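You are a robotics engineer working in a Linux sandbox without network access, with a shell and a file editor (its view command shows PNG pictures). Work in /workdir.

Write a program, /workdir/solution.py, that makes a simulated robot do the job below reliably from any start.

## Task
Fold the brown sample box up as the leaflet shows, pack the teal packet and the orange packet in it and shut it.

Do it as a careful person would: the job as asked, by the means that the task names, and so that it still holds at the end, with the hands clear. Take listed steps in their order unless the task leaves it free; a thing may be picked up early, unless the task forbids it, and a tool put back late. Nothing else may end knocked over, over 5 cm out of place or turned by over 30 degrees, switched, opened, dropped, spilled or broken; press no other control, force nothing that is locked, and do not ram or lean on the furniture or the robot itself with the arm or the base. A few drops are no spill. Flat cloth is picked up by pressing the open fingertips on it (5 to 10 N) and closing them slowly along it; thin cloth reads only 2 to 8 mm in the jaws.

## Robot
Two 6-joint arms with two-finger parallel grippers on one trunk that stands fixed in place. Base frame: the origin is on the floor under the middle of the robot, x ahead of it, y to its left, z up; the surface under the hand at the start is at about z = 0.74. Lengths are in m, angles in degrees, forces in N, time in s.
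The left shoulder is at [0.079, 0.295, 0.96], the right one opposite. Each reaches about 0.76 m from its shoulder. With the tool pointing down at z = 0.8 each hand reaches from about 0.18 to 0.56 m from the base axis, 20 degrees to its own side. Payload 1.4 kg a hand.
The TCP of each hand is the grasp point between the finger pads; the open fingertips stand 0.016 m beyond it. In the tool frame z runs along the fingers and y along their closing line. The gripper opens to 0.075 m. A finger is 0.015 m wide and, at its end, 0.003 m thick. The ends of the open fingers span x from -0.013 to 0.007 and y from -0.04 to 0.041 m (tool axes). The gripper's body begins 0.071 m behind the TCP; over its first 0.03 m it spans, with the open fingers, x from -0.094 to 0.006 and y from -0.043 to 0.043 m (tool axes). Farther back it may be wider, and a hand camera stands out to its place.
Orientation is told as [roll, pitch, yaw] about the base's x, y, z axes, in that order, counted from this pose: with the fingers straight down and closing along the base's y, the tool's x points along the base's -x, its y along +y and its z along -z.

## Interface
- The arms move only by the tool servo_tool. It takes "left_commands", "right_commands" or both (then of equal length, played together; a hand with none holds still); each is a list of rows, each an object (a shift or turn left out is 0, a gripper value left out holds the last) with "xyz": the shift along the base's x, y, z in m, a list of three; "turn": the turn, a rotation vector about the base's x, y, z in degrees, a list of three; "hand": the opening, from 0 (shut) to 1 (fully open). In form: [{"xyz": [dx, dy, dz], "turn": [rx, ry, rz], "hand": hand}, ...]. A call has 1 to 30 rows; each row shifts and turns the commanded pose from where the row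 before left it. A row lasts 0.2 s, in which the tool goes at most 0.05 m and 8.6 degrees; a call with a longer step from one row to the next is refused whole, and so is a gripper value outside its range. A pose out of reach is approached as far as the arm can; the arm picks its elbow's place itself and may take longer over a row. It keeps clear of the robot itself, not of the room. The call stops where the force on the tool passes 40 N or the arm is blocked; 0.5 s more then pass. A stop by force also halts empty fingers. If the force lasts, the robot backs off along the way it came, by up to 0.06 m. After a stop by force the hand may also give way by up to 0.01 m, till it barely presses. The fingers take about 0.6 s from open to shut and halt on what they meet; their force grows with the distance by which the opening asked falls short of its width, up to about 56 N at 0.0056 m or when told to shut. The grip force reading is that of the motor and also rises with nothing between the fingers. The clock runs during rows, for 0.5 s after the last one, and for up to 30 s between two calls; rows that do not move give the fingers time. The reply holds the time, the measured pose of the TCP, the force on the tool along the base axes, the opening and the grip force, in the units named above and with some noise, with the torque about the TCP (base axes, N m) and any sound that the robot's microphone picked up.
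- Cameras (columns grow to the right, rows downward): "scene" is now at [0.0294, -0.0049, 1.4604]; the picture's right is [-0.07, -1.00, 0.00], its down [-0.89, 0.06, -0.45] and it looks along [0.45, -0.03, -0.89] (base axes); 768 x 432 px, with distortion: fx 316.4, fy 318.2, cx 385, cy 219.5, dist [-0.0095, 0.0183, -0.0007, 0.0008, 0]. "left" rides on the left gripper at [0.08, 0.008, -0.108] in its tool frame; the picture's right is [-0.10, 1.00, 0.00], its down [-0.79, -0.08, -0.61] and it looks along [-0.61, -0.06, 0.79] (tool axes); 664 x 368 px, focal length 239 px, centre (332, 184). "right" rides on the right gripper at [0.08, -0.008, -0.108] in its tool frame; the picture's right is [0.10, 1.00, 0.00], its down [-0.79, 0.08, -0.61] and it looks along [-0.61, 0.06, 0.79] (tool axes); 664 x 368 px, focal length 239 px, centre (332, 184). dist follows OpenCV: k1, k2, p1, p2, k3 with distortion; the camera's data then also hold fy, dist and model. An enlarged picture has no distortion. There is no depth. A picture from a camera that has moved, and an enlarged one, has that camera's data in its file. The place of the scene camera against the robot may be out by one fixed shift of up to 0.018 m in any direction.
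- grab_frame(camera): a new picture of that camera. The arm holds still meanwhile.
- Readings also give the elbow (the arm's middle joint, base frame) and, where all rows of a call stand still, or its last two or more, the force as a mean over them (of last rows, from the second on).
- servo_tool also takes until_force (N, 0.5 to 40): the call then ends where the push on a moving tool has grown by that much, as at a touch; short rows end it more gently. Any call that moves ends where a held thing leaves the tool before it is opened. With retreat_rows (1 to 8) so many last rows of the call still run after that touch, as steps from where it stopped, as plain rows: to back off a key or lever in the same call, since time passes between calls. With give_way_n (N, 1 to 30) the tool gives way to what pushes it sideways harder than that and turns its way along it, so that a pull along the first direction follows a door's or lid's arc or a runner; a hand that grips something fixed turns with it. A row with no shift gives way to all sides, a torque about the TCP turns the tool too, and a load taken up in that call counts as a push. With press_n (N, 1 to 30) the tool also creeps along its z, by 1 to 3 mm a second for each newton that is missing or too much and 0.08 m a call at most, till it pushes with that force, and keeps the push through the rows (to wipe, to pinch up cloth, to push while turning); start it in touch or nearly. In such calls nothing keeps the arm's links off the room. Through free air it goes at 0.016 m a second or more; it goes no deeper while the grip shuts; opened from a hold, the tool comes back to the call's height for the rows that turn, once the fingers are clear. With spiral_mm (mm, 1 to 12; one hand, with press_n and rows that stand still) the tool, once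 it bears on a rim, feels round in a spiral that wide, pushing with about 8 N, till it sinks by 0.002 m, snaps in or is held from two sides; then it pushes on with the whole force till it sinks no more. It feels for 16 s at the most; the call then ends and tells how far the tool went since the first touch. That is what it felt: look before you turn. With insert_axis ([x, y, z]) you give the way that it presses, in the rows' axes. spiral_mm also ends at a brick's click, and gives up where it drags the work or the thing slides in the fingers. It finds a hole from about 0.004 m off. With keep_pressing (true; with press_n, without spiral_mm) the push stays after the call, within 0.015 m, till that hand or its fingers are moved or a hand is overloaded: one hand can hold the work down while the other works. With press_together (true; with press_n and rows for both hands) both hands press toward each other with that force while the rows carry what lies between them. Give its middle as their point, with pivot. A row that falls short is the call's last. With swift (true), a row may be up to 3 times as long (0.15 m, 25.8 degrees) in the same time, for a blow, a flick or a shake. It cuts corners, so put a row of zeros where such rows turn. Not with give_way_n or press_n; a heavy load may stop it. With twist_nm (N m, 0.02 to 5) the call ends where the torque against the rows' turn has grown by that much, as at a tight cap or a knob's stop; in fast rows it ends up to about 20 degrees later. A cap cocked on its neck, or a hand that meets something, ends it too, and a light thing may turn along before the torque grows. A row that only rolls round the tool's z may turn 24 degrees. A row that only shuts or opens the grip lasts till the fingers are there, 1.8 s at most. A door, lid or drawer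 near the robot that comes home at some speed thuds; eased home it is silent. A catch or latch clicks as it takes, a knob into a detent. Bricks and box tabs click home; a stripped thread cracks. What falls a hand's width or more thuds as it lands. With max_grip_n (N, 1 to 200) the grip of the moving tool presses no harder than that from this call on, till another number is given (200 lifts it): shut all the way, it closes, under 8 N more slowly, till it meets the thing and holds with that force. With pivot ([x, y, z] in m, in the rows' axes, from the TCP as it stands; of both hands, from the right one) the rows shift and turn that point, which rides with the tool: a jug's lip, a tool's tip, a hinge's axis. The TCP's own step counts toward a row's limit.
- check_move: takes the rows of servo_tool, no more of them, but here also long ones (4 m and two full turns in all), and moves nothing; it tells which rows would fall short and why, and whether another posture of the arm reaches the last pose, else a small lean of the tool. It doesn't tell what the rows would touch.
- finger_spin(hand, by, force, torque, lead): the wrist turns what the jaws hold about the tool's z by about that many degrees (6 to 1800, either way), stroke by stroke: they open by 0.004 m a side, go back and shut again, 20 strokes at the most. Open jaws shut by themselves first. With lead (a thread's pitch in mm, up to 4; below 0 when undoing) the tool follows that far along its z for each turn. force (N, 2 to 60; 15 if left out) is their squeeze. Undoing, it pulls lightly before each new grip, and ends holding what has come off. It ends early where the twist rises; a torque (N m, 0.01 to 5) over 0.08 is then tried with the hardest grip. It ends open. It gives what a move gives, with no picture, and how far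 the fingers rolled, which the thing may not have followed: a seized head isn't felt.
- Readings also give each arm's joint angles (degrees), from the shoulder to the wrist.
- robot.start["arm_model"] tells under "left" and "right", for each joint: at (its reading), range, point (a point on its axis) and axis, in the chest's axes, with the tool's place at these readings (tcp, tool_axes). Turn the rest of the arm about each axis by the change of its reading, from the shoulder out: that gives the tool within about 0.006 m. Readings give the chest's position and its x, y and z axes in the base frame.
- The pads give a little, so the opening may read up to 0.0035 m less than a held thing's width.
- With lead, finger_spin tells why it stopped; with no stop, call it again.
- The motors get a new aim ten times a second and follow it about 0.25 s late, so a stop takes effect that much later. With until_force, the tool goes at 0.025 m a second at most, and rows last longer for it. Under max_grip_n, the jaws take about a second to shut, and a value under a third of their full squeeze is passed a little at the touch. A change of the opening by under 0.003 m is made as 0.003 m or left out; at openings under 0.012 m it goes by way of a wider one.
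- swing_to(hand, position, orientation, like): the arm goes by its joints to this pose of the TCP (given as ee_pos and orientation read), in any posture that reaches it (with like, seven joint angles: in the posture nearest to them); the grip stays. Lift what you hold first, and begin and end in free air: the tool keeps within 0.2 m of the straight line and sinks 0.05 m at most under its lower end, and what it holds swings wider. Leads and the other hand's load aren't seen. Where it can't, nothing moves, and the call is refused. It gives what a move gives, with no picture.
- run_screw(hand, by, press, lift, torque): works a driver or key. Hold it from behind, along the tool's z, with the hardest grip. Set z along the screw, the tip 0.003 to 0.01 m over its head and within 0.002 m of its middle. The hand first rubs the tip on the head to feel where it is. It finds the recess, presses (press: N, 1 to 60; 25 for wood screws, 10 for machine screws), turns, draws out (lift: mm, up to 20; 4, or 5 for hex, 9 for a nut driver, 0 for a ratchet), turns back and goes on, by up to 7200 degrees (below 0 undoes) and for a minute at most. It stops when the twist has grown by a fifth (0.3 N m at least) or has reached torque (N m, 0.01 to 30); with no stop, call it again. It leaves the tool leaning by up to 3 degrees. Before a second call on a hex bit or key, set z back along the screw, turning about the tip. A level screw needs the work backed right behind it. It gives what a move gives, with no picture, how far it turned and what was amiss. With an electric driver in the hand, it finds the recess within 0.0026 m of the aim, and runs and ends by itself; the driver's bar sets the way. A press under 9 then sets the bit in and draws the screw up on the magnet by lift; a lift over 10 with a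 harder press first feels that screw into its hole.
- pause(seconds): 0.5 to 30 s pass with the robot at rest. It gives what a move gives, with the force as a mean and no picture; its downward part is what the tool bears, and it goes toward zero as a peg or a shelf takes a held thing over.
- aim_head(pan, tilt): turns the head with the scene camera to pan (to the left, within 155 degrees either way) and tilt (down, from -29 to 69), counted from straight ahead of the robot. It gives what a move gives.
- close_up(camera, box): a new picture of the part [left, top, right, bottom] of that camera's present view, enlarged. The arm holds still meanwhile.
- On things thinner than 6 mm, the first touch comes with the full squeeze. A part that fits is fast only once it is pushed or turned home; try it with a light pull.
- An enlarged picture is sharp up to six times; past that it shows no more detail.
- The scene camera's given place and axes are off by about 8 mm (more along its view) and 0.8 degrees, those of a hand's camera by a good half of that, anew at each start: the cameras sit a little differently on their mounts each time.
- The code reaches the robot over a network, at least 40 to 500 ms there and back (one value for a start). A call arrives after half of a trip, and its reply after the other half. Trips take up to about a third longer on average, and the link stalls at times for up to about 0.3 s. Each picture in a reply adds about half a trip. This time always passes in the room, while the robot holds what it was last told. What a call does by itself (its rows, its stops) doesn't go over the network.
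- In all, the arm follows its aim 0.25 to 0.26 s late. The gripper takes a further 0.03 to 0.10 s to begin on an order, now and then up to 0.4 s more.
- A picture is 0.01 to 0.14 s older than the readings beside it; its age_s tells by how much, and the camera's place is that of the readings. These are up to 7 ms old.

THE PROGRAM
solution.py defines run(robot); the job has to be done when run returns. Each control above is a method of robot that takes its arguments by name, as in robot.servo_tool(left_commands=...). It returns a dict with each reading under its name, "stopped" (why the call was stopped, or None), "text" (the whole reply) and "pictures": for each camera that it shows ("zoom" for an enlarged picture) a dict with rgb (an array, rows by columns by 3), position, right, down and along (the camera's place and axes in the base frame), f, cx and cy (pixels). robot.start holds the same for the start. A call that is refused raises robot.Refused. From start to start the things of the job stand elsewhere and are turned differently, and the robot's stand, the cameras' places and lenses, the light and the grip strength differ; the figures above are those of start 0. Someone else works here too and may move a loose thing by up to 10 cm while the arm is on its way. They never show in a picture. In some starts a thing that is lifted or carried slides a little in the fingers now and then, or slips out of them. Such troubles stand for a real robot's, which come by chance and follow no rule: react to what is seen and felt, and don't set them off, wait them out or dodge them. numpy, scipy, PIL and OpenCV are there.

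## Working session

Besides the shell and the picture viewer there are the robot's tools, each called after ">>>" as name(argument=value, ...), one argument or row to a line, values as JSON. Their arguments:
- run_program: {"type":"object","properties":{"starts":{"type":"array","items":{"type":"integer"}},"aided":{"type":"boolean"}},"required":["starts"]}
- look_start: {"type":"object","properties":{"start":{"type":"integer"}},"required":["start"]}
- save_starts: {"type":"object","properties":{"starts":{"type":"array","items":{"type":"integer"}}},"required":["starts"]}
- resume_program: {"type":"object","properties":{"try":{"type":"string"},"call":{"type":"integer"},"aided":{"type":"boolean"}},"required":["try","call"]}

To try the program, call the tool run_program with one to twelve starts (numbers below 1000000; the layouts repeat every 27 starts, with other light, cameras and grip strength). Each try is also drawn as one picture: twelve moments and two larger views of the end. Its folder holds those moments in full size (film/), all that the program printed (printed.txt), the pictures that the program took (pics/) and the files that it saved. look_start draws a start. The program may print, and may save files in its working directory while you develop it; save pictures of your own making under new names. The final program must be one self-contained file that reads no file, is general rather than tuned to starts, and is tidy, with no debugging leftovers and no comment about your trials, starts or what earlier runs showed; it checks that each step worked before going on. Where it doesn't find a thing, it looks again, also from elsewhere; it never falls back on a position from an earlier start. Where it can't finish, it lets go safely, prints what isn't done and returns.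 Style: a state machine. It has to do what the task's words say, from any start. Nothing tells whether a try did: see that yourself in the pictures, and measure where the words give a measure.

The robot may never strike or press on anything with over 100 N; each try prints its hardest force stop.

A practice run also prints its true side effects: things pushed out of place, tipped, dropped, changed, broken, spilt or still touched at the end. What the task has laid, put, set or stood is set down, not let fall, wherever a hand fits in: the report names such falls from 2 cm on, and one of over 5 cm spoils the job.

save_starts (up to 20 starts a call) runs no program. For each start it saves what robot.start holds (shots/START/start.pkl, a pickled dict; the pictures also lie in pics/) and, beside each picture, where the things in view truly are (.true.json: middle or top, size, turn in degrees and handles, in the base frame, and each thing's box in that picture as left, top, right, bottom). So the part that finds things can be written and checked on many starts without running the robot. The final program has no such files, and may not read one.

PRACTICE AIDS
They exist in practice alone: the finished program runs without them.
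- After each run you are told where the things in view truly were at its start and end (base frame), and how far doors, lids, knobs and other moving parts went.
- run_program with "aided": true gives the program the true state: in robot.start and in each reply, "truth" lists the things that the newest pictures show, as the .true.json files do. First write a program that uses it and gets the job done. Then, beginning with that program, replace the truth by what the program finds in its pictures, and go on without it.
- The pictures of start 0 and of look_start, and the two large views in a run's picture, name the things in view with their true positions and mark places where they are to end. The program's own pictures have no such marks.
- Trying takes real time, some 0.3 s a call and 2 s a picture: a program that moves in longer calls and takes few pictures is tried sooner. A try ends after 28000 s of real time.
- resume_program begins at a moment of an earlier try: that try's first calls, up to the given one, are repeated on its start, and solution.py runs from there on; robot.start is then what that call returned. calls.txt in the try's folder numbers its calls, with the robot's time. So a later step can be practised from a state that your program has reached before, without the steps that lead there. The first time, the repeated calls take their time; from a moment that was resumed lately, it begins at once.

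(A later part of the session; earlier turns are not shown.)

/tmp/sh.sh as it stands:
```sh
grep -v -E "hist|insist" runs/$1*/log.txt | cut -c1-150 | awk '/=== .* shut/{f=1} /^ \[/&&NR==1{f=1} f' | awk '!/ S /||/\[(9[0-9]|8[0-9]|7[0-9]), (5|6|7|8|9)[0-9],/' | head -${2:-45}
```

```bash
cd /workdir && for s in 41 43 44 45 46 48 52 55 56 57 58; do echo "=== $s"; sh /tmp/sh.sh 089_start$s 40 2>&1 | cut -c1-170 | head -30; done | head -330
```

```text
=== 41
=== 917 t=1698 real=2115 shut (386,-118) yaw -59.3 b=34 l=36 fl=51 w+=103 w-=99
 [917] carry to [ 0.38 -0.12] -30
 [917] pinch right side+ (29, 0, -15, 1)
 [922] look m=0.66/446 moved 0,0 err -6.9 -0.8 0.0 w-=103/99 r[,2,-1,,1]
 [934] look m=0.63/451 moved 1,0 err -7.3 -0.1 0.1 w-=103/99 r[,0,,2,-1]
 [940] look m=0.64/556 moved 0,0 err -7.5 -0.2 0.0 w-=103/99 l[4,1,2] r[,3,-1,,1]
 [949] S [-1 -3  0] 0 tilt 0 [70, 50, 51, 103, 99] l[ 1 83 57][1 1 3] r[ -1 -67  36][-1  0  0]
 [950] S [-1 -3  0] 1 tilt 0 [90, 55, 51, 103, 99] l[ 0 53 52][0 0 3] r[ -1 -67  36][-1  0  0]
 [951] S [-1 -2  0] 1 tilt 0 [90, 63, 51, 103, 99] l[ 5 42 59][5 0 1] r[ -1 -67  36][-1  0  0]
 [956] held 60 (385,-122) yaw -28.6 b=90 l=65 fl=51 w+=103 w-=99
 [957] S [-2 -2  0] 1 tilt 0 [90, 65, 51, 103, 99] l[-2 41 57][-2 -1 -1] r[ -1 -98  47][-1  2  1]
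 [959] S [-2 -2  0] 1 tilt 0 [90, 65, 51, 103, 99] l[-2 41 57][-2 -1 -1] r[  -3 -105   82][-3 -1  1]
 [963] look m=0.59/387 moved 2,1 err -7.3 0.3 -0.2 b=92/90 l=65/65 w-=103/99 l[-2,,6,-3] r[0,1,0]
 [964] S [-2 -2  0] 1 tilt 0 [90, 65, 51, 103, 99] l[-10  46  51][-2  0 -1] r[  -1 -103   81][-1  1  0]
 [967] look m=0.60/386 moved 0,0 err -7.4 0.3 -0.4 b=91/90 l=65/65 w-=103/99 l[,5,-1,,3] r[2,0,1]
 [968] S [-2 -2  0] 1 tilt 0 [90, 66, 82, 103, 99] l[ 0 43 57][-2  0 -2] r[ -3 -75  59][-3 -7 -1]
 [969] S [-2 -2  0] 1 tilt 0 [90, 66, 97, 103, 99] l[ 0 43 57][-2  0 -2] r[ -3 -65  54][ -3 -12  -2]
 [970] S [-2 -2  0] 1 tilt 0 [89, 66, 107, 103, 99] l[ 0 43 57][-2  0 -2] r[ -4 -57  52][ -4 -15  -9]
 [971] S [-2 -2  0] 1 tilt 0 [90, 65, 112, 103, 99] l[ 0 44 57][-2  1 -2] r[ -4 -54  53][ -4 -18 -10]
 [974] look m=0.61/391 moved 0,0 err -7.0 -0.1 -0.6 b=91/90 l=65/65 fl=113/112 w-=103/99 l[-2,,6,-3] r[-2,-2,-1]
 [975] S [-1 -4  0] 1 tilt 0 [90, 64, 116, 103, 99] l[-6 40 58][-6  3  0] r[ -7 -57  50][ -4 -17 -10]
 [976] S [-1  1  0] 0 tilt 0 [90, 66, 116, 103, 99] l[-5 40 58][-5  3  0] r[ -7 -52  52][ -7 -14  -7]
 [977] S [0 2 0] 0 tilt 0 [90, 66, 116, 103, 99] l[-5 40 58][-5  3  0] r[ -7 -51  53][ -7 -10  -5]
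 [978] S [0 2 0] 0 tilt 0 [90, 65, 115, 103, 99] l[-5 40 58][-5  3  0] r[ -6 -53  53][-6 -8 -3]
 [981] look m=0.59/384 moved 4,1 err -7.7 -0.3 -0.7 b=91/90 l=65/65 fl=116/115 w-=103/99 l[4,0,3] r[2,0,2]
 [982] S [0 2 0] 0 tilt 0 [90, 68, 117, 103, 99] l[ 2 33 61][ 2 -1 12] r[ -4 -53  56][-5 -8 -3]
 [983] S [0 2 0] 1 tilt 0 [89, 76, 118, 103, 99] l[ 2 32 54][ 2 -2 17] r[ -4 -53  55][-5 -8 -4]
 [984] S [0 2 0] 1 tilt 0 [89, 78, 117, 103, 99] l[ 3 32 52][ 3 -2 22] r[ -4 -54  55][-5 -9 -4]
 [985] S [0 2 0] 1 tilt 0 [88, 80, 114, 103, 99] l[ 3 32 50][ 3 -2 24] r[ -3 -55  54][ -4 -10  -5]
 [986] S [0 3 0] 0 tilt 0 [87, 88, 93, 103, 99] l[ 3 33 43][ 3 -1 17] r[ -5 -57  43][ -5 -11 -11]
=== 43
=== 905 t=1733 real=2293 shut (376,-42) yaw -150.0 b=38 l=36 fl=53 w+=103 w-=98
 [911] look m=0.59/547 moved 0,0 err 4.6 3.2 0.8 w-=104/98 l[2,0,0] r[,1,-1,,2]
 [920] S [ 0 -1  0] 0 tilt 0 [90, 56, 53, 103, 98] r[-3 57 49][-3  4  0] l[  4 -69  35][ 4 -2 -1]
 [922] S [ 0 -1  0] -1 tilt 0 [90, 62, 53, 103, 98] r[-3 41 60][-3 -1  2] l[  4 -69  35][ 4 -2 -1]
 [925] held 60 (375,-42) yaw -151.4 b=90 l=65 fl=53 w+=103 w-=98
 [926] S [ 1 -1  0] -2 tilt 0 [90, 65, 53, 103, 98] r[ 0 42 57][ 0  0 -1] l[ -2 -97  49][-2  3  3]
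 [929] S [ 1 -1  0] -2 tilt 0 [90, 65, 53, 103, 98] r[ 0 41 57][ 0 -1 -1] l[   3 -108   80][ 3 -5  2]
 [933] look m=0.66/322 moved 2,2 err 4.2 2.9 0.8 b=92/90 l=64/65 w-=104/98 l[2,1,3] r[-2,-2,-1]
 [934] S [ 1 -1  0] -2 tilt 0 [90, 65, 53, 103, 98] r[ 2 41 53][ 0  0 -2] l[  -1 -102   78][-1  1  0]
 [937] look m=0.66/323 moved 0,0 err 4.0 3.1 1.0 b=92/90 l=64/65 w-=104/98 l[,1,-2,-1] r[,3,-1,,2]
 [938] S [ 1 -1  0] -2 tilt 0 [90, 65, 80, 103, 98] r[-3 43 56][ 0  0 -2] l[ -1 -78  58][ -1 -10  -2]
 [939] S [ 1 -1  0] -2 tilt 0 [90, 66, 97, 103, 98] r[-2 43 56][ 1  0 -2] l[  1 -66  50][  1 -13  -6]
 [940] S [ 1 -1  0] -2 tilt 0 [90, 66, 108, 103, 98] r[-2 43 56][ 1  0 -2] l[  2 -58  49][  2 -16 -12]
 [941] S [1 0 0] -2 tilt 0 [90, 66, 113, 103, 98] r[-3 43 56][ 0  0 -2] l[  1 -54  50][  1 -20 -14]
 [944] look m=0.64/327 moved 1,0 err 4.4 2.8 0.8 b=91/90 l=65/66 fl=114/113 w-=104/98 l[1,3,1] r[-2,-2,-1]
 [945] S [1 0 0] -2 tilt 0 [90, 65, 113, 103, 98] r[ 0 39 59][0 2 1] l[ -1 -58  51][  1 -18 -14]
 [946] S [2 5 0] -2 tilt 0 [90, 66, 112, 103, 98] r[-1 39 59][-1  2  1] l[  1 -55  48][  1 -19 -12]
 [949] look m=0.63/336 moved 5,1 err 4.1 3.1 1.3 b=92/90 l=66/66 fl=113/112 w-=104/98 l[,1,-1,,0] r[,2,-1,,2]
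 [950] S [2 5 0] -1 tilt 0 [90, 73, 115, 103, 98] r[-6 34 56][-6  0  7] l[  1 -56  47][  0 -19 -12]
 [951] S [1 5 0] -2 tilt 0 [90, 75, 116, 103, 98] r[-7 34 53][-7  0 13] l[  1 -56  47][  0 -19 -12]
 [952] S [0 5 0] -2 tilt 0 [89, 79, 116, 103, 98] r[-8 34 50][-8  0 14] l[  1 -56  47][  0 -19 -12]
 [953] S [0 5 0] -2 tilt 0 [88, 83, 110, 103, 98] r[-8 35 48][-8  1 12] l[  2 -56  41][  2 -19 -17]
 [954] S [0 5 0] -2 tilt 0 [88, 83, 111, 103, 98] r[-8 35 47][-8  1 11] l[  3 -56  41][  3 -22 -18]
 [955] S [0 7 0] -2 tilt 0 [88, 84, 111, 103, 98] r[-8 37 47][-8  3 11] l[  3 -54  39][  3 -24 -22]
 [958] look m=0.66/307 moved 4,0 err 4.9 2.6 1.3 b=90/88 l=83/84 fl=110/111 w-=104/98 l[2,4,0] r[-1,-2,-1]
 [959] S [1 5 0] -1 tilt 0 [87, 85, 92, 103, 98] r[-3 32 46][-3 -1  6] l[  1 -97  73][ 1  0 -1]
 [960] S [1 5 0] -1 tilt 0 [89, 93, 87, 103, 98] r[-2 30 35][-2 -3  3] l[  1 -97  73][ 1  0 -1]
 [961] S [1 5 0] -2 tilt 0 [89, 94, 86, 103, 98] r[-2 30 36][-2 -3  0] l[  1 -97  73][ 1  0 -1]
 [962] S [1 4 0] -2 tilt 0 [88, 93, 87, 103, 98] r[-2 30 40][-2 -3  2] l[  1 -98  73][ 1 -1 -1]
 [963] S [1 4 0] -2 tilt 0 [88, 93, 87, 103, 98] r[ 2 47 86][ 2 -3 -2] l[  -2 -101   79][-2  1  0]
=== 44
=== 893 t=1990 real=2414 shut (416,-75) yaw -166.0 b=36 l=38 fl=53 w+=103 w-=102
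 [899] look m=0.54/567 moved 0,0 err 9.6 0.5 0.4 l[,4,,2,-1] r[,3,-1,-1]
 [909] S [ 0 -1  0] 0 tilt 0 [90, 54, 53, 103, 102] r[-1 53 49][-1  0  0] l[  3 -67  34][ 3  0 -2]
 [910] S [ 0 -1  0] 0 tilt 0 [90, 61, 53, 103, 102] r[-3 41 58][-3 -1  0] l[  3 -67  34][ 3  0 -2]
 [913] held 60 (416,-74) yaw -166.1 b=90 l=59 fl=53 w+=103 w-=102
 [914] S [ 0 -1  0] 0 tilt 0 [90, 59, 53, 103, 102] r[-1 39 61][-1 -3  3] l[ -4 -97  46][-4  3  0]
 [917] S [ 0 -2  0] 0 tilt 0 [90, 58, 53, 103, 102] r[-1 39 62][-1 -3  4] l[   2 -102   77][ 2  1 -2]
 [921] look m=0.60/349 moved 2,0 err 9.6 0.5 0.4 b=92/90 l=58/58 l[-2,-2,,2] r[-1,-2,,1]
 [922] S [ 0 -2  0] 0 tilt 0 [90, 58, 53, 103, 102] r[ 4 41 63][-1 -3  3] l[   0 -104   81][ 0 -1  2]
 [925] look m=0.59/358 moved 0,0 err 9.5 0.5 0.5 b=92/90 l=58/58 l[,3,,1,-1] r[3,1,1]
 [926] S [ 0 -2  0] 0 tilt 0 [89, 60, 73, 103, 102] r[-1 41 63][-1 -2  4] l[ -1 -78  56][ -1 -10  -4]
 [927] S [ 0 -2  0] 0 tilt 0 [89, 60, 87, 103, 102] r[-1 41 63][-1 -2  4] l[  0 -66  48][  0 -13  -8]
 [928] S [ 0 -2  0] 0 tilt 0 [88, 60, 89, 103, 102] r[-1 41 63][-1 -2  4] l[  1 -65  48][  1 -23 -13]
 [929] S [ 0 -2  0] 0 tilt 0 [88, 60, 102, 103, 102] r[-1 41 63][-1 -2  4] l[  0 -57  46][  0 -26 -20]
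 [930] S [ 0 -2  0] 0 tilt 0 [89, 58, 107, 103, 102] r[-1 41 64][-1 -2  5] l[  1 -54  47][  1 -29 -21]
 [933] look m=0.59/338 moved 0,0 err 9.8 0.6 0.4 b=90/89 l=58/58 fl=108/107 l[-1,,3,,1] r[-1,-1,,1]
 [934] S [-2 -2  0] 1 tilt 0 [91, 57, 109, 103, 102] r[ 2 41 65][2 4 7] l[  3 -57  48][ -1 -29 -21]
 [935] S [-3 -2  0] 1 tilt 0 [90, 63, 114, 103, 102] r[ 1 38 59][ 1  1 11] l[  3 -57  48][ -1 -29 -21]
 [936] S [-4  1  0] 3 tilt 0 [91, 65, 112, 103, 102] r[-1 39 59][-1  2 11] l[  4 -54  46][  4 -27 -18]
 [939] look m=0.58/366 moved 5,2 err 9.9 0.9 0.5 b=92/91 l=65/65 fl=98/112 l[,3,,1,-1] r[3,0,0]
 [940] S [-4  2  0] 3 tilt 0 [90, 75, 118, 103, 102] r[-2 35 48][-2  1  9] l[  2 -53  45][  3 -27 -18]
 [941] S [-4  5  0] 3 tilt 0 [90, 77, 116, 103, 102] r[-2 36 47][-2  2  8] l[  3 -51  43][  2 -23 -19]
 [942] S [-4  5  0] 3 tilt 0 [90, 77, 115, 103, 102] r[-2 36 47][-2  2  8] l[  3 -51  43][  2 -20 -18]
 [945] look m=0.61/342 moved 4,0 err 10.2 0.7 0.4 b=92/90 l=77/77 fl=122/114 l[-1,,3,,0] r[-1,-1,,1]
 [946] S [-4  4  0] 3 tilt 0 [90, 82, 96, 103, 102] r[ 3 31 44][ 3 -2  3] l[  2 -99  73][ 2 -2 -1]
 [947] S [-5  3  0] 3 tilt 0 [90, 89, 91, 103, 102] r[ 1 29 38][ 1 -4  5] l[  2 -99  73][ 2 -2 -1]
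 [948] S [-5  3  0] 3 tilt 0 [87, 88, 90, 103, 102] r[ 5 48 85][ 5 -2 -3] l[   1 -104   77][ 1 -2 -2]
 [952] look m=0.63/388 moved 2,0 err 10.1 0.2 0.4 l=86/88 l[,2,-1,,1] r[0,2,1]
=== 952 t=2149 real=2633 press_home (421,-77) yaw -162.6 b=87 l=88 fl=90 w+=103 w-=102
 [957] look m=0.69/182 moved 0,0 err 10.3 0.1 0.1 r[,1,,0,-1]
=== 45
=== 903 t=1820 real=2460 shut (374,-158) yaw -163.1 b=37 l=37 fl=53 w+=99 w-=103
 [910] look m=0.51/527 moved 0,0 err 4.2 -16.4 -2.4 l[3,2,1] r[,2,-3,-1]
 [920] S [0 0 0] 0 tilt 0 [90, 51, 53, 99, 103] r[-2 56 49][-2  3  0] l[  0 -68  35][ 0 -1 -1]
 [922] S [0 0 0] -1 tilt 0 [90, 59, 53, 99, 103] r[ 0 41 59][ 0 -1  1] l[  0 -68  34][ 0 -1 -2]
 [924] held 60 (374,-158) yaw -163.9 b=90 l=59 fl=53 w+=99 w-=103
 [925] S [0 0 0] -1 tilt 0 [90, 59, 53, 99, 103] r[ 0 40 59][ 0 -2  1] l[   2 -100   44][ 2  0 -2]
 [928] S [ 0 -1  0] -1 tilt 0 [90, 59, 53, 99, 103] r[ 1 40 60][ 1 -2  2] l[  -1 -103   79][-1  1 -1]
 [931] look m=0.57/293 moved 1,1 err 3.9 -15.8 -2.6 b=92/90 l=58/59 l[,1,-2,,0] r[-1,-1,,1]
 [932] S [ 0 -1  0] -1 tilt 0 [90, 59, 53, 99, 103] r[ 4 39 61][ 0 -2  1] l[   0 -105   77][ 0 -1 -3]
 [936] look m=0.57/293 moved 0,0 err 3.8 -15.9 -2.1 b=92/90 l=58/58 l[0,0,0] r[,3,-1,,0]
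 [937] S [ 1 -1  0] 0 tilt 0 [89, 60, 73, 99, 103] r[ 0 41 60][ 1 -2  1] l[  0 -79  58][  0 -11  -2]
 [938] S [ 1 -1  0] 0 tilt 0 [89, 61, 86, 99, 103] r[ 0 41 60][ 1 -2  1] l[  0 -69  50][  0 -16  -6]
 [939] S [ 1 -1  0] 0 tilt 0 [88, 60, 90, 99, 103] r[ 0 42 60][ 1 -1  1] l[  2 -66  49][  2 -24 -12]
 [940] S [ 1 -1  0] 0 tilt 0 [88, 60, 91, 99, 103] r[-1 42 60][ 0 -1  1] l[  2 -66  49][  2 -35 -17]
 [941] S [ 1 -1  0] 0 tilt 0 [88, 60, 92, 99, 103] r[-1 42 60][ 0 -1  1] l[  3 -65  50][  3 -40 -18]
 [944] look m=0.52/305 moved 1,0 err 4.5 -16.7 -2.5 b=90/88 l=59/60 fl=89/92 l[2,1,0] r[-2,-1,,2]
 [945] S [-2 -1  0] 1 tilt 0 [90, 56, 102, 99, 103] r[ 2 39 65][2 2 7] l[ -2 -62  51][  1 -35 -18]
 [946] S [-2 -1  0] 1 tilt 0 [90, 60, 102, 99, 103] r[ 2 37 60][ 2  0 11] l[ -2 -64  45][  1 -37 -24]
 [947] S [-2 -1  0] 1 tilt 0 [90, 66, 106, 99, 103] r[ 2 35 55][ 2 -2 10] l[ -2 -62  45][  1 -35 -24]
 [948] S [-2 -2  0] 1 tilt 0 [90, 66, 107, 99, 103] r[ 2 35 56][ 2 -2  7] l[ -2 -62  46][  1 -35 -23]
 [949] S [-2 -1  0] 1 tilt 0 [90, 66, 112, 99, 103] r[ 2 36 55][ 2 -1  6] l[ -2 -57  45][ -2 -30 -19]
 [952] look m=0.58/309 moved 3,2 err 4.9 -16.2 -2.1 b=92/90 l=66/66 fl=97/112 l[2,1,0] r[,3,-1,-1]
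 [953] S [-2 -1  0] 1 tilt 0 [90, 74, 116, 99, 103] r[-1 35 49][-1  1  9] l[  0 -57  44][ -3 -31 -20]
 [954] S [-3  3  0] 2 tilt 0 [90, 75, 112, 99, 103] r[-2 36 48][-2  2  8] l[  0 -54  42][ -1 -26 -20]
 [957] look m=0.60/295 moved 4,1 err 4.3 -16.0 -2.2 b=92/90 l=76/75 fl=118/112 l[2,2,1] r[-1,-1,,1]
 [958] S [-3  3  0] 2 tilt 0 [89, 83, 95, 99, 103] r[ 2 30 43][ 2 -3  1] l[   1 -100   77][ 1 -3  3]
 [959] S [-3  3  0] 2 tilt 0 [90, 90, 90, 99, 103] r[ 3 29 36][ 3 -4  2] l[   1 -101   76][ 1 -4  2]
 [960] S [-3  3  0] 2 tilt 0 [89, 91, 89, 99, 103] r[ 1 30 37][ 1 -3  0] l[   1 -101   76][ 1 -4  2]
 [961] S [-3  3  0] 2 tilt 0 [87, 89, 90, 99, 103] r[ 0 49 87][ 0 -1 -1] l[   1 -107   81][ 1 -5  2]
 [964] look m=0.64/373 moved 1,0 err 4.7 -16.9 -2.2 l=86/89 l[,0,-2,,1] r[1,0,1]
=== 46
=== 1042 t=2146 real=2711 shut (420,-27) yaw 164.0 b=37 l=35 fl=52 w+=99 w-=103
 [1049] look m=0.56/631 moved 0,0 err 3.9 8.5 0.5 w+=104/99 l[,1,-2,,0] r[,1,-1,,2]
 [1058] S [ 0 -6  0] 0 tilt 0 [87, 51, 52, 99, 103] r[-1 53 52][-1  0  3] l[ -2 -69  35][-2 -2 -1]
 [1059] S [ 0 -6  0] 0 tilt 0 [90, 55, 52, 99, 103] r[ 0 43 59][0 1 1] l[ -2 -69  35][-2 -2 -1]
 [1061] held 60 (422,-21) yaw 164.4 b=90 l=54 fl=52 w+=99 w-=103
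 [1062] S [ 0 -6  0] 0 tilt 0 [90, 54, 52, 99, 103] r[-2 40 62][-2 -2  4] l[ -1 -98  44][-1  2 -2]
 [1064] S [-1 -8  0] 0 tilt 0 [90, 54, 52, 99, 103] r[-2 40 63][-2 -2  5] l[  -2 -108   79][-2 -4 -1]
 [1068] look m=0.54/451 moved 7,0 err 3.5 7.6 0.8 b=89/90 l=56/54 w+=104/99 l[0,3,3] r[-2,-1,-2]
 [1069] S [ 0 -8  0] 0 tilt 0 [90, 53, 52, 99, 103] r[ 2 49 59][-2 -1  5] l[  -1 -105   78][-1 -1 -2]
 [1072] look m=0.54/455 moved 0,0 err 3.6 7.8 0.8 b=89/90 l=56/53 w+=104/99 l[-1,-3,,0] r[1,0,2]
 [1073] S [ 0 -8  0] 0 tilt 0 [89, 54, 68, 99, 103] r[-1 47 63][-2 -2  5] l[ -3 -73  60][-3 -5  0]
 [1074] S [ 0 -8  0] 0 tilt 0 [89, 54, 74, 99, 103] r[-1 47 63][-2 -2  5] l[ -3 -64  56][ -3 -11   0]
 [1075] S [-1 -9  0] 0 tilt 0 [90, 51, 76, 99, 103] r[-1 48 65][-2 -1  7] l[ -2 -61  61][ -2 -19   0]
 [1076] S [-1 -9  0] 0 tilt 0 [90, 50, 80, 99, 103] r[-1 48 65][-2 -1  7] l[ -2 -59  60][ -2 -22  -3]
 [1080] look m=0.51/409 moved 1,0 err 3.2 7.7 1.0 b=89/90 l=51/47 fl=84/85 w+=104/99 l[,2,,6,-1] r[-2,-2,-1]
 [1085] S [ -3 -33   0] 1 tilt 0 [88, 53, 137, 99, 103] r[-2 28 59][-2 -9 27] l[ -4 -57  55][ -4 -22  -6]
 [1088] look m=0.52/404 moved 24,1 err 3.0 7.8 1.0 b=87/88 l=56/53 fl=117/137 w+=104/99 l[-1,-3,,1] r[1,0,3]
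 [1089] S [ -6 -43   0] 1 tilt 0 [91, 54, 133, 99, 103] r[-4 35 64][-4  1 41] l[ -5 -38  54][-10 -36  -9]
 [1090] S [ -7 -43   0] 1 tilt 0 [91, 58, 128, 99, 103] r[-4 33 60][-4 -1 49] l[ -5 -44  51][-10 -42 -12]
 [1091] S [ -7 -44   0] 1 tilt 0 [91, 59, 127, 99, 103] r[-4 32 59][-4 -2 55] l[ -6 -46  50][-11 -44 -13]
 [1092] S [ -7 -46   0] 1 tilt 0 [91, 68, 139, 99, 103] r[-6 25 50][-6 -9 46] l[ -6 -50  52][ -6 -14  -6]
 [1093] S [ -8 -48   0] 2 tilt 0 [91, 69, 140, 99, 103] r[-7 23 49][ -7 -11  45] l[ -5 -53  53][ -5 -11  -2]
 [1094] S [ -8 -48   0] 2 tilt 0 [91, 69, 140, 99, 103] r[-7 23 49][ -7 -11  45] l[ -6 -54  53][-6 -8 -1]
 [1095] S [ -8 -48   0] 2 tilt 0 [91, 69, 140, 99, 103] r[-7 22 49][ -7 -12  45] l[ -6 -54  53][-6 -5  1]
 [1098] look m=0.52/411 moved 16,1 err 3.0 7.7 1.2 b=88/91 l=73/69 fl=117/140 w+=104/99 l[2,4,1] r[-4,-3,-1]
 [1099] S [-10 -55   0] 2 tilt 0 [91, 69, 140, 99, 103] r[ 0 35 46][ 0  1 42] l[ -4 -53  52][ -7 -12   1]
 [1100] S [-10 -55   0] 2 tilt 0 [91, 69, 140, 99, 103] r[ 0 35 47][ 0  1 40] l[ -4 -53  52][ -7 -12   1]
 [1101] S [-10 -62   0] 2 tilt 0 [91, 69, 140, 99, 103] r[-1 29 47][-1 -5 40] l[ -4 -59  53][ -4 -10   1]
 [1104] look m=0.52/409 moved 13,1 err 2.9 7.5 1.5 be+=90/94 be-=90/95 b=88/91 l=73/69 fl=138/140 w+=104/99 l[,0,-2,,2] r[1,0,2]
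 [1105] S [-12 -69   0] 3 tilt 0 [91, 69, 140, 99, 103] r[-4 30 49][-4 -4 42] l[ -3 -46  54][ -7 -16   0]
=== 48
=== 883 t=1800 real=2314 shut (380,-59) yaw -150.0 b=32 l=36 fl=53 w+=102 w-=103
 [890] look m=0.53/568 moved 1,1 err 2.4 1.2 0.5 l[,1,,2,-1] r[2,1,1]
 [899] S [ 0 -1  0] 0 tilt 0 [71, 52, 53, 102, 103] r[ 0 83 55][0 2 1] l[  1 -68  35][ 1 -1 -1]
 [900] S [ 0 -1  0] 0 tilt 0 [90, 54, 53, 102, 103] r[ 0 55 50][0 2 1] l[  1 -68  35][ 1 -1 -1]
 [901] S [-1 -1  0] 0 tilt 0 [90, 60, 53, 102, 103] r[-3 45 60][-3  3  2] l[  1 -68  35][ 1 -1 -1]
 [904] held 60 (380,-58) yaw -150.0 b=90 l=63 fl=53 w+=102 w-=103
< truncated lines 163-171 >
...19] S [ 0 -2  0] 0 tilt 0 [89, 65, 110, 102, 103] r[-1 41 58][-2 -2  0] l[  2 -55  48][  2 -24 -18]
 [920] S [ 0 -2  0] 0 tilt 0 [89, 64, 112, 102, 103] r[-1 41 59][-2 -2  1] l[  2 -55  49][  2 -29 -19]
 [923] look m=0.55/343 moved 1,0 err 2.8 1.7 0.6 b=91/89 l=65/64 fl=91/112 l[0,4,3] r[-1,-2,-1]
 [924] S [-2 -1  0] 1 tilt 0 [90, 63, 113, 102, 103] r[ 0 41 60][0 4 2] l[  0 -57  53][  2 -28 -19]
 [925] S [-1  4  0] 2 tilt 0 [90, 65, 112, 102, 103] r[ 0 41 60][0 4 2] l[  0 -51  48][  0 -23 -16]
 [926] S [-1  4  0] 2 tilt 0 [90, 65, 111, 102, 103] r[ 0 41 60][0 4 2] l[  0 -52  48][  0 -22 -14]
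 [929] look m=0.54/376 moved 6,2 err 2.8 1.8 0.6 b=92/90 l=66/65 fl=97/111 l[-1,-1,-2] r[3,2,1]
 [930] S [-1  4  0] 2 tilt 0 [90, 67, 113, 102, 103] r[-5 33 59][-5 -1 10] l[  2 -55  44][ -1 -22 -14]
 [931] S [-1  5  0] 1 tilt 0 [90, 75, 115, 102, 103] r[-5 32 51][-5 -2 14] l[  2 -54  44][ -1 -21 -14]
 [932] S [-1  5  0] 2 tilt 0 [89, 78, 110, 102, 103] r[-5 33 50][-5 -1 13] l[  2 -54  40][  1 -23 -20]
 [935] look m=0.57/349 moved 1,0 err 2.8 1.7 0.6 b=91/89 l=78/78 fl=118/110 l[0,3,0] r[-1,-3,,1]
 [936] S [-1  4  0] 1 tilt 0 [90, 82, 96, 102, 103] r[-1 32 46][-1 -1  6] l[ -2 -98  74][-2 -1  0]
 [937] S [-2  3  0] 1 tilt 0 [90, 91, 89, 102, 103] r[-1 31 36][-1 -2  4] l[ -2 -98  73][-2 -1 -1]
 [938] S [-2  3  0] 1 tilt 0 [90, 92, 88, 102, 103] r[-1 31 36][-1 -2  2] l[ -2 -98  73][-2 -1 -1]
 [939] S [-1  3  0] 2 tilt 0 [87, 89, 90, 102, 103] r[ 3 49 85][ 3 -1 -3] l[  -2 -100   80][-2  2  1]
 [943] look m=0.60/390 moved 2,0 err 3.6 0.7 0.2 l=89/89 l[,0,-2,,0] r[-1,,2,,1]
=== 52
=== 829 t=1705 real=2231 shut (373,-47) yaw -149.0 b=40 l=36 fl=52 w+=102 w-=98
 [836] look m=0.56/486 moved 1,1 err 1.0 8.5 1.1 l[,2,,0,-2] r[-2,-1,,1]
 [845] S [ 0 -2  0] 0 tilt 0 [90, 52, 52, 102, 98] r[-3 57 49][-3  4  0] l[  0 -68  35][ 0 -1 -1]
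 [847] S [-1 -2  0] 0 tilt 0 [90, 59, 52, 102, 98] r[-5 43 60][-5  1  2] l[  0 -68  35][ 0 -1 -1]
 [850] held 60 (373,-46) yaw -149.2 b=90 l=59 fl=52 w+=102 w-=98
 [851] S [ 0 -1  0] -1 tilt 0 [90, 59, 52, 102, 98] r[-1 42 60][-1  0  2] l[   2 -103   44][ 2 -3 -2]
 [854] S [ 0 -1  0] -1 tilt 0 [90, 59, 52, 102, 98] r[-1 42 60][-1  0  2] l[   0 -103   76][ 0  1 -3]
 [858] look m=0.53/298 moved 2,0 err 0.6 9.0 1.4 b=92/90 l=58/59 l[-1,,1,,3] r[1,2,1]
 [859] S [ 0 -2  0] -1 tilt 0 [90, 59, 52, 102, 98] r[-7 43 61][-1  1  2] l[   0 -104   81][0 0 2]
 [862] look m=0.54/300 moved 0,0 err 0.4 9.0 1.5 b=91/90 l=59/59 l[,0,-1,-2] r[-2,-2,,0]
 [863] S [ 0 -2  0] -1 tilt 0 [87, 64, 75, 102, 98] r[-2 44 60][-1  1  2] l[ -2 -73  57][-2 -5 -3]
 [864] S [ 0 -2  0] -1 tilt 0 [86, 65, 88, 102, 98] r[-2 44 60][-1  1  2] l[  0 -62  50][ 0 -9 -6]
 [865] S [ 0 -2  0] -1 tilt 0 [86, 64, 88, 102, 98] r[-2 44 60][-1  1  2] l[  1 -63  50][  1 -21 -11]
 [866] S [ 0 -2  0] -1 tilt 0 [85, 64, 92, 102, 98] r[-2 45 61][-1  2  3] l[  0 -60  50][  0 -29 -16]
 [867] S [ 0 -2  0] -1 tilt 0 [85, 64, 95, 102, 98] r[-2 45 61][-1  2  3] l[  0 -58  50][  0 -33 -18]
 [870] look m=0.49/313 moved 1,1 err 1.4 8.0 0.8 b=88/85 l=64/64 fl=78/95 l[0,2,0] r[1,1,0]
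 [871] S [ 0 -2  0] -1 tilt 0 [87, 62, 98, 102, 98] r[-6 43 64][-6  6  6] l[  0 -61  52][  1 -32 -18]
 [872] S [ 0 -2  0] -1 tilt 0 [88, 60, 100, 102, 98] r[-6 41 63][-6  4 12] l[  0 -61  52][  1 -32 -18]
 [873] S [-1 -2  0] -1 tilt 0 [90, 59, 100, 102, 98] r[-8 39 61][-8  2 16] l[ -1 -65  52][  0 -36 -18]
 [874] S [-2 -3  0] -1 tilt 0 [90, 62, 100, 102, 98] r[-9 37 58][-9  0 17] l[ -1 -66  51][  0 -37 -19]
 [875] S [-3 -1  0] -1 tilt 0 [90, 65, 110, 102, 98] r[-9 37 56][-9  0 15] l[ -2 -56  43][ -2 -29 -21]
 [878] look m=0.51/303 moved 2,1 err 0.3 9.3 1.4 b=91/90 l=65/65 fl=111/110 l[-1,,0,-2] r[-2,-1,,2]
 [879] S [-6 -1  0] 0 tilt 0 [90, 78, 115, 102, 98] r[-7 35 47][-7  1 15] l[  1 -55  42][ -3 -30 -21]
 [880] S [-6  0  0] 0 tilt 0 [90, 80, 114, 102, 98] r[-7 35 45][-7  1 13] l[  1 -54  37][  1 -26 -25]
 [883] look m=0.57/280 moved 4,1 err 0.6 9.2 1.3 b=92/90 l=81/80 fl=126/114 l[,0,,1,-2] r[,1,,0,-1]
 [884] S [-8 -2  0] 0 tilt 0 [90, 82, 96, 102, 98] r[-8 32 44][-8 -1  6] l[  0 -98  72][ 0 -1 -2]
 [885] S [-7 -2  0] 0 tilt 0 [90, 90, 90, 102, 98] r[-7 31 36][-7 -2  6] l[  0 -98  72][ 0 -1 -2]
 [886] S [-5 -3  0] 2 tilt 0 [90, 92, 89, 102, 98] r[-4 30 36][-4 -3  3] l[  0 -98  72][ 0 -1 -2]
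 [887] S [-5 -3  0] 2 tilt 0 [89, 92, 88, 102, 98] r[-2 29 36][-2 -4  1] l[  0 -98  72][ 0 -1 -2]
 [888] S [-5 -3  0] 2 tilt 0 [87, 92, 88, 102, 98] r[-1 30 39][-1 -3  1] l[  0 -98  72][ 0 -1 -2]
=== 55
=== 844 t=1830 real=2266 shut (372,-111) yaw -149.5 b=35 l=36 fl=54 w+=103 w-=99
 [851] look m=0.52/477 moved 0,0 err 4.9 0.8 0.3 l[,2,,1,-2] r[,3,-1,,0]
 [863] S [ 0 -1  0] -1 tilt 0 [90, 53, 54, 103, 99] r[-3 55 51][-3  2  2] l[  0 -68  36][ 0 -1  0]
 [865] S [ 1 -2  0] -2 tilt 0 [90, 62, 54, 103, 99] r[-2 42 58][-2  0  0] l[  0 -68  35][ 0 -1 -1]
 [867] held 60 (370,-110) yaw -151.9 b=90 l=62 fl=54 w+=103 w-=99
 [868] S [ 1 -2  0] -2 tilt 0 [90, 62, 54, 103, 99] r[-2 41 59][-2 -1  1] l[   0 -101   45][ 0 -1 -1]
 [870] S [ 2 -2  0] -2 tilt 0 [90, 62, 54, 103, 99] r[-2 40 59][-2 -2  1] l[  -1 -101   76][-1  2 -3]
 [874] look m=0.55/303 moved 3,2 err 4.9 0.8 0.4 b=92/90 l=61/62 l[,0,-1,,0] r[-3,-1,,0]
 [875] S [ 2 -3  0] -2 tilt 0 [90, 62, 54, 103, 99] r[ 2 40 57][-1 -2  0] l[   1 -103   78][ 1  0 -1]
 [878] look m=0.58/288 moved 0,0 err 4.7 0.7 0.6 b=92/90 l=61/62 l[,0,-1,-2] r[4,0,2]
 [879] S [ 2 -3  0] -2 tilt 0 [88, 66, 78, 103, 99] r[-5 42 59][-1 -2  0] l[ -1 -76  56][-1 -8 -4]
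 [880] S [ 2 -2  0] -3 tilt 0 [87, 67, 90, 103, 99] r[-5 42 59][-1 -2  0] l[ -1 -66  50][ -1 -13  -6]
 [881] S [ 2 -2  0] -3 tilt 0 [87, 67, 91, 103, 99] r[-5 42 59][-1 -2  0] l[  1 -65  50][  1 -23 -11]
 [882] S [ 2 -2  0] -3 tilt 0 [87, 66, 93, 103, 99] r[-5 42 59][-1 -2  0] l[  1 -63  50][  1 -32 -16]
 [883] S [ 2 -2  0] -3 tilt 0 [87, 66, 101, 103, 99] r[-5 42 60][-1 -2  1] l[  1 -58  49][  1 -33 -19]
 [886] look m=0.55/311 moved 1,1 err 4.7 0.8 0.2 b=88/87 l=66/66 fl=103/101 l[2,3,1] r[-3,-2,,0]
 [887] S [-1 -3  0] -2 tilt 0 [89, 63, 106, 103, 99] r[ 0 38 60][0 1 2] l[ -3 -61  52][  1 -33 -19]
 [888] S [0 5 0] -1 tilt 0 [90, 64, 110, 103, 99] r[-1 40 59][-1  3  1] l[ -3 -51  46][ -3 -24 -18]
 [891] look m=0.51/315 moved 6,2 err 4.5 1.3 0.7 b=91/90 l=65/64 fl=91/110 l[-2,,0,-2] r[4,1,2]
 [892] S [-1  4  0] -1 tilt 0 [90, 69, 113, 103, 99] r[-6 34 57][-6  0  8] l[  2 -56  44][ -4 -24 -18]
 [893] S [-2  5  0] -1 tilt 0 [90, 77, 116, 103, 99] r[-8 34 49][-8  0 11] l[  2 -56  44][ -4 -24 -18]
 [894] S [-2  7  0] -1 tilt 0 [89, 80, 111, 103, 99] r[-8 37 47][-8  3  9] l[  1 -54  38][  0 -26 -24]
 [897] look m=0.57/284 moved 3,0 err 5.1 1.2 0.5 b=90/90 l=81/81 fl=121/111 l[,0,,2,-1] r[-2,-2,,0]
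 [898] S [-3  5  0] -1 tilt 0 [87, 84, 92, 103, 99] r[-5 33 46][-5  0  5] l[  1 -98  72][ 1 -1 -2]
 [899] S [-3  5  0] -1 tilt 0 [87, 91, 89, 103, 99] r[-5 32 39][-5 -1  6] l[  1 -98  72][ 1 -1 -2]
 [900] S [-2  5  0] -2 tilt 0 [87, 91, 89, 103, 99] r[ 1 48 86][ 1 -2 -2] l[   0 -102   79][0 0 0]
 [904] look m=0.67/322 moved 2,0 err 5.0 1.1 0.8 l=88/91 l[-1,-1,,0] r[2,3,3]
=== 904 t=1993 real=2489 press_home (377,-114) yaw -151.4 b=87 l=91 fl=89 w+=103 w-=99
 [910] look m=0.63/179 moved 0,0 err 5.0 1.0 1.0 r[0,1,1]
 [917] look m=0.63/196 moved 0,0 err 5.1 1.1 0.9 l=88/92 r[0,1,0]
=== 56
=== 932 t=1810 real=2485 shut (389,-121) yaw -166.2 b=37 l=36 fl=54 w+=100 w-=100
 [938] look m=0.50/569 moved 0,0 err -2.6 7.1 0.6 be-=90/94 l[4,0,1] r[,2,-2,,1]
 [950] S [ 0 -3  0] -1 tilt 0 [90, 54, 54, 100, 100] r[-1 53 50][-1  0  1] l[  2 -69  35][ 2 -2 -1]
 [951] S [ 0 -3  0] -1 tilt 0 [90, 61, 54, 100, 100] r[-1 41 58][-1 -1  0] l[  1 -69  35][ 1 -2 -1]
 [953] held 60 (387,-119) yaw -167.3 b=90 l=60 fl=54 w+=100 w-=100
 [954] S [ 1 -3  0] -1 tilt 0 [90, 60, 54, 100, 100] r[ 0 40 59][ 0 -2  1] l[  -1 -100   46][-1  0  0]
 [956] S [ 0 -3  0] -1 tilt 0 [90, 60, 54, 100, 100] r[ 0 40 60][ 0 -2  2] l[   1 -105   79][ 1 -1  0]
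 [959] look m=0.54/343 moved 4,1 err -3.4 7.5 0.6 be-=90/94 b=91/90 l=61/60 l[1,0,2] r[,1,,0,-2]
 [960] S [ 0 -3  0] -1 tilt 0 [90, 60, 54, 100, 100] r[ 0 42 56][-1 -2  1] l[   2 -104   78][ 2  0 -1]
 [963] look m=0.54/352 moved 0,0 err -3.3 7.7 0.9 be-=90/94 b=91/90 l=60/60 l[,1,-1,,0] r[,1,-1,,2]
 [964] S [ 1 -3  0] -1 tilt 0 [89, 62, 75, 100, 100] r[ 0 44 60][ 0 -2  1] l[  0 -76  58][ 0 -8 -2]
 [965] S [ 1 -3  0] -1 tilt 0 [89, 62, 90, 100, 100] r[ 0 44 60][ 0 -2  1] l[ -1 -65  50][ -1 -12  -6]
 [966] S [ 1 -3  0] -1 tilt 0 [89, 62, 95, 100, 100] r[ 0 44 60][ 0 -2  1] l[  2 -61  48][  2 -19 -13]
 [967] S [ 1 -3  0] -1 tilt 0 [89, 61, 103, 100, 100] r[ 0 44 61][ 0 -2  2] l[  2 -56  48][  2 -25 -18]
 [968] S [ 1 -3  0] -1 tilt 0 [89, 60, 108, 100, 100] r[ 0 44 61][ 0 -2  2] l[  2 -53  48][  2 -28 -20]
 [971] look m=0.53/342 moved 0,0 err -3.4 7.7 0.7 be-=90/94 b=90/89 l=60/60 fl=110/109 l[2,4,1] r[,1,,0,-1]
 [972] S [ 0 -3  0] 0 tilt 0 [90, 59, 110, 100, 100] r[ 0 42 61][0 5 3] l[ -1 -57  49][  2 -27 -20]
 [973] S [ 0 -3  0] 0 tilt 0 [91, 59, 110, 100, 100] r[ 0 42 59][0 5 5] l[ -1 -57  49][  2 -27 -20]
 [974] S [ 0 -2  0] 1 tilt 0 [91, 61, 108, 100, 100] r[ 0 41 58][0 4 4] l[ -1 -55  46][ -1 -28 -18]
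 [977] look m=0.52/370 moved 2,1 err -2.8 7.0 0.6 be-=90/94 b=92/91 l=62/61 fl=95/108 l[,1,-1,,0] r[,1,-2,,2]
 [978] S [-4 -3  0] 2 tilt 0 [91, 73, 116, 100, 100] r[-6 36 52][-6  2  7] l[  1 -54  43][ -2 -30 -20]
 [979] S [-5 -2  0] 2 tilt 0 [91, 76, 117, 100, 100] r[-6 35 49][-6  1  9] l[  1 -54  43][ -2 -30 -20]
 [980] S [-4  1  0] 2 tilt 0 [90, 78, 115, 100, 100] r[-6 35 48][-6  1  8] l[  2 -52  41][  1 -24 -21]
 [983] look m=0.60/345 moved 5,2 err -3.4 7.3 0.7 be-=90/94 b=91/90 l=79/79 fl=106/115 l[1,3,0] r[0,0,0]
 [984] S [-4  0  0] 2 tilt 0 [88, 86, 93, 100, 100] r[-1 31 42][-1 -2  0] l[  0 -98  74][ 0 -1  0]
 [985] S [-4  0  0] 2 tilt 0 [90, 90, 90, 100, 100] r[ 0 29 35][ 0 -4  1] l[  0 -98  74][ 0 -1  0]
 [986] S [-3  0  0] 2 tilt 0 [89, 91, 89, 100, 100] r[ 0 29 37][ 0 -4  0] l[  0 -98  74][ 0 -1  0]
 [987] S [-4  0  0] 2 tilt 0 [87, 89, 90, 100, 100] r[-1 49 90][-1 -1  2] l[  -1 -102   78][-1  0 -1]
 [990] look m=0.61/391 moved 1,0 err -2.5 7.2 0.7 l=87/89 l[,0,-3,,1] r[0,1,1]
=== 990 t=1953 real=2689 press_home (392,-120) yaw -163.8 b=87 l=89 fl=90 w+=100 w-=100
=== 57
=== 877 t=1659 real=2280 shut (395,-160) yaw 178.8 b=37 l=38 fl=52 w+=98 w-=103
 [883] look m=0.54/551 moved 0,0 err -9.5 1.8 0.1 fl=56/52 w+=103/98 l[,3,,0,-1] r[,3,,0,-1]
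 [892] S [0 0 0] 0 tilt 0 [90, 51, 52, 98, 103] r[ 0 55 49][0 2 0] l[  2 -67  34][ 2  0 -2]
 [893] S [0 0 0] -1 tilt 0 [90, 58, 52, 98, 103] r[-1 43 58][-1  1  0] l[  2 -67  34][ 2  0 -2]
 [895] held 60 (395,-159) yaw 178.2 b=90 l=58 fl=52 w+=98 w-=103
 [896] S [0 0 0] -1 tilt 0 [90, 58, 52, 98, 103] r[ 0 42 59][0 0 1] l[ -2 -97  48][-2  3  2]
 [899] S [ 0 -1  0] -1 tilt 0 [90, 58, 52, 98, 103] r[ 0 42 60][0 0 2] l[   2 -103   77][ 2  0 -1]
 [902] look m=0.50/389 moved 1,0 err -9.5 0.4 0.2 b=94/90 l=56/58 fl=56/52 w+=103/98 l[-1,-1,,0] r[-2,-2,,1]
 [903] S [ 0 -1  0] -1 tilt 0 [90, 58, 52, 98, 103] r[ 5 45 60][1 0 1] l[   1 -104   75][ 1 -1 -3]
 [907] look m=0.50/386 moved 0,0 err -9.6 0.3 0.3 b=94/90 l=56/58 fl=56/52 w+=103/98 l[,0,-1,-3] r[3,1,1]
 [908] S [ 1 -1  0] 0 tilt 0 [87, 62, 73, 98, 103] r[ 0 42 61][0 1 2] l[  0 -77  57][ 0 -9 -3]
 [909] S [ 1 -1  0] 0 tilt 0 [87, 63, 85, 98, 103] r[ 0 42 61][0 1 2] l[  2 -65  50][  2 -12  -6]
 [910] S [ 1 -1  0] 0 tilt 0 [86, 63, 90, 98, 103] r[ 0 42 61][0 1 2] l[  3 -62  47][  3 -20 -14]
 [911] S [ 1 -1  0] 0 tilt 0 [86, 62, 98, 98, 103] r[ 0 42 61][0 1 2] l[  3 -57  46][  3 -26 -20]
 [912] S [ 1 -1  0] 0 tilt 0 [87, 61, 104, 98, 103] r[ 0 42 62][0 1 3] l[  3 -54  47][  3 -29 -21]
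 [915] look m=0.51/345 moved 1,0 err -9.5 1.1 0.5 b=90/87 l=60/61 fl=108/104 w+=103/98 l[2,4,1] r[-1,-2,,1]
 [916] S [-3 -2  0] 2 tilt 0 [90, 57, 109, 98, 103] r[ 1 42 64][1 5 6] l[  0 -59  50][  2 -30 -22]
 [917] S [-3 -2  0] 2 tilt 0 [90, 58, 110, 98, 103] r[ 2 41 61][ 2  4 11] l[  1 -59  50][  3 -30 -22]
 [918] S [-2 -2  0] 2 tilt 0 [90, 64, 114, 98, 103] r[ 2 38 56][ 2  1 10] l[  2 -59  50][  4 -30 -22]
 [919] S [-4  2  0] 4 tilt 0 [90, 67, 112, 98, 103] r[ 0 40 55][0 3 9] l[  1 -54  45][  1 -27 -19]
 [922] look m=0.54/376 moved 6,4 err -9.1 1.1 0.8 b=93/90 l=66/67 fl=102/112 w+=103/98 l[,0,-1,-3] r[4,0,1]
 [923] S [-5  4  0] 4 tilt 0 [90, 76, 116, 98, 103] r[-1 34 47][-1  0 10] l[  5 -53  41][ -1 -27 -20]
 [924] S [-5  7  0] 5 tilt 0 [90, 78, 113, 98, 103] r[-1 35 46][-1  1  9] l[  5 -51  39][  3 -23 -23]
 [927] look m=0.57/354 moved 4,1 err -8.8 1.7 0.4 b=93/90 l=77/78 fl=122/113 w+=103/98 l[1,3,0] r[-2,-1,,1]
 [928] S [-5  6  0] 5 tilt 0 [90, 82, 96, 98, 103] r[ 3 32 44][ 3 -1  4] l[ -1 -99  73][-1 -2 -1]
 [929] S [-5  6  0] 5 tilt 0 [90, 90, 90, 98, 103] r[ 3 32 37][ 3 -1  5] l[ -1 -99  73][-1 -2 -1]
 [930] S [-5  6  0] 5 tilt 0 [87, 89, 90, 98, 103] r[ 1 49 90][ 1 -1  2] l[   0 -104   77][ 0 -2 -2]
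 [933] look m=0.60/380 moved 1,0 err -8.9 1.3 0.7 l=86/89 w+=103/98 l[,0,-3,-1] r[2,2,1]
=== 933 t=1796 real=2481 press_home (400,-165) yaw -175.9 b=87 l=89 fl=90 w+=98 w-=103
 [938] look m=0.60/213 moved 0,0 err -8.9 1.1 0.4 w+=103/98 r[1,1,0]
=== 58
=== 951 t=2048 real=2515 shut (388,-68) yaw -148.0 b=36 l=36 fl=53 w+=102 w-=97
 [957] look m=0.57/570 moved 0,0 err -2.1 -12.0 -1.7 w-=103/97 l[2,1,0] r[,3,-2,,1]
 [965] S [ 0 -3  0] 0 tilt 0 [90, 51, 53, 102, 97] r[-1 56 50][-1  3  1] l[  1 -68  35][ 1 -1 -1]
 [967] S [ 0 -3  0] 0 tilt 0 [91, 60, 53, 102, 97] r[-1 43 59][-1  1  1] l[  1 -68  35][ 1 -1 -1]
 [969] held 60 (387,-66) yaw -148.1 b=91 l=60 fl=53 w+=102 w-=97
 [970] S [ 0 -3  0] 0 tilt 0 [90, 60, 53, 102, 97] r[ 0 40 60][ 0 -2  2] l[  0 -98  47][0 2 1]
 [972] S [ 0 -4  0] -1 tilt 0 [90, 59, 53, 102, 97] r[ 0 40 60][ 0 -2  2] l[  -1 -105   80][-1 -1 -1]
 [975] look m=0.61/365 moved 4,1 err -2.4 -11.8 -1.8 b=91/90 l=59/59 w-=103/97 l[-1,,1,,3] r[-2,-1,-1]
 [976] S [ 0 -4  0] -1 tilt 0 [90, 59, 53, 102, 97] r[ 5 42 57][ 0 -2  2] l[   2 -102   82][2 2 1]
 [979] look m=0.60/367 moved 0,0 err -2.4 -11.9 -1.7 b=91/90 l=59/59 w-=103/97 l[,1,-1,-1] r[4,0,2]
 [980] S [ 1 -4  0] 0 tilt 0 [88, 62, 77, 102, 97] r[-1 44 60][ 0 -2  1] l[  0 -75  57][ 0 -7 -3]
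 [981] S [ 1 -4  0] 0 tilt 0 [88, 63, 91, 102, 97] r[-1 44 61][ 0 -2  2] l[  0 -64  50][  0 -11  -6]
 [982] S [ 1 -4  0] 0 tilt 0 [88, 62, 96, 102, 97] r[-1 44 61][ 0 -2  2] l[  1 -61  49][  1 -19 -12]
 [983] S [ 1 -4  0] 0 tilt 0 [88, 62, 102, 102, 97] r[-1 44 61][ 0 -2  2] l[  1 -57  48][  1 -26 -18]
 [984] S [ 1 -4  0] 0 tilt 0 [88, 62, 106, 102, 97] r[-1 44 61][ 0 -2  2] l[  1 -54  48][  1 -29 -20]
 [987] look m=0.58/361 moved 0,0 err -2.2 -12.0 -1.9 b=89/88 l=61/62 fl=74/107 w-=103/97 l[1,3,1] r[-3,-1,-1]
 [988] S [-1 -4  0] 0 tilt 0 [91, 59, 111, 102, 97] r[ 3 40 61][3 3 3] l[ -2 -56  49][  0 -28 -20]
 [989] S [-2 -5  0] 0 tilt 0 [91, 59, 111, 102, 97] r[ 2 40 59][2 3 5] l[ -2 -57  49][  0 -29 -20]
 [990] S [-2 -3  0] 1 tilt 0 [91, 61, 109, 102, 97] r[ 2 40 58][2 3 4] l[ -1 -54  45][ -1 -27 -19]
```

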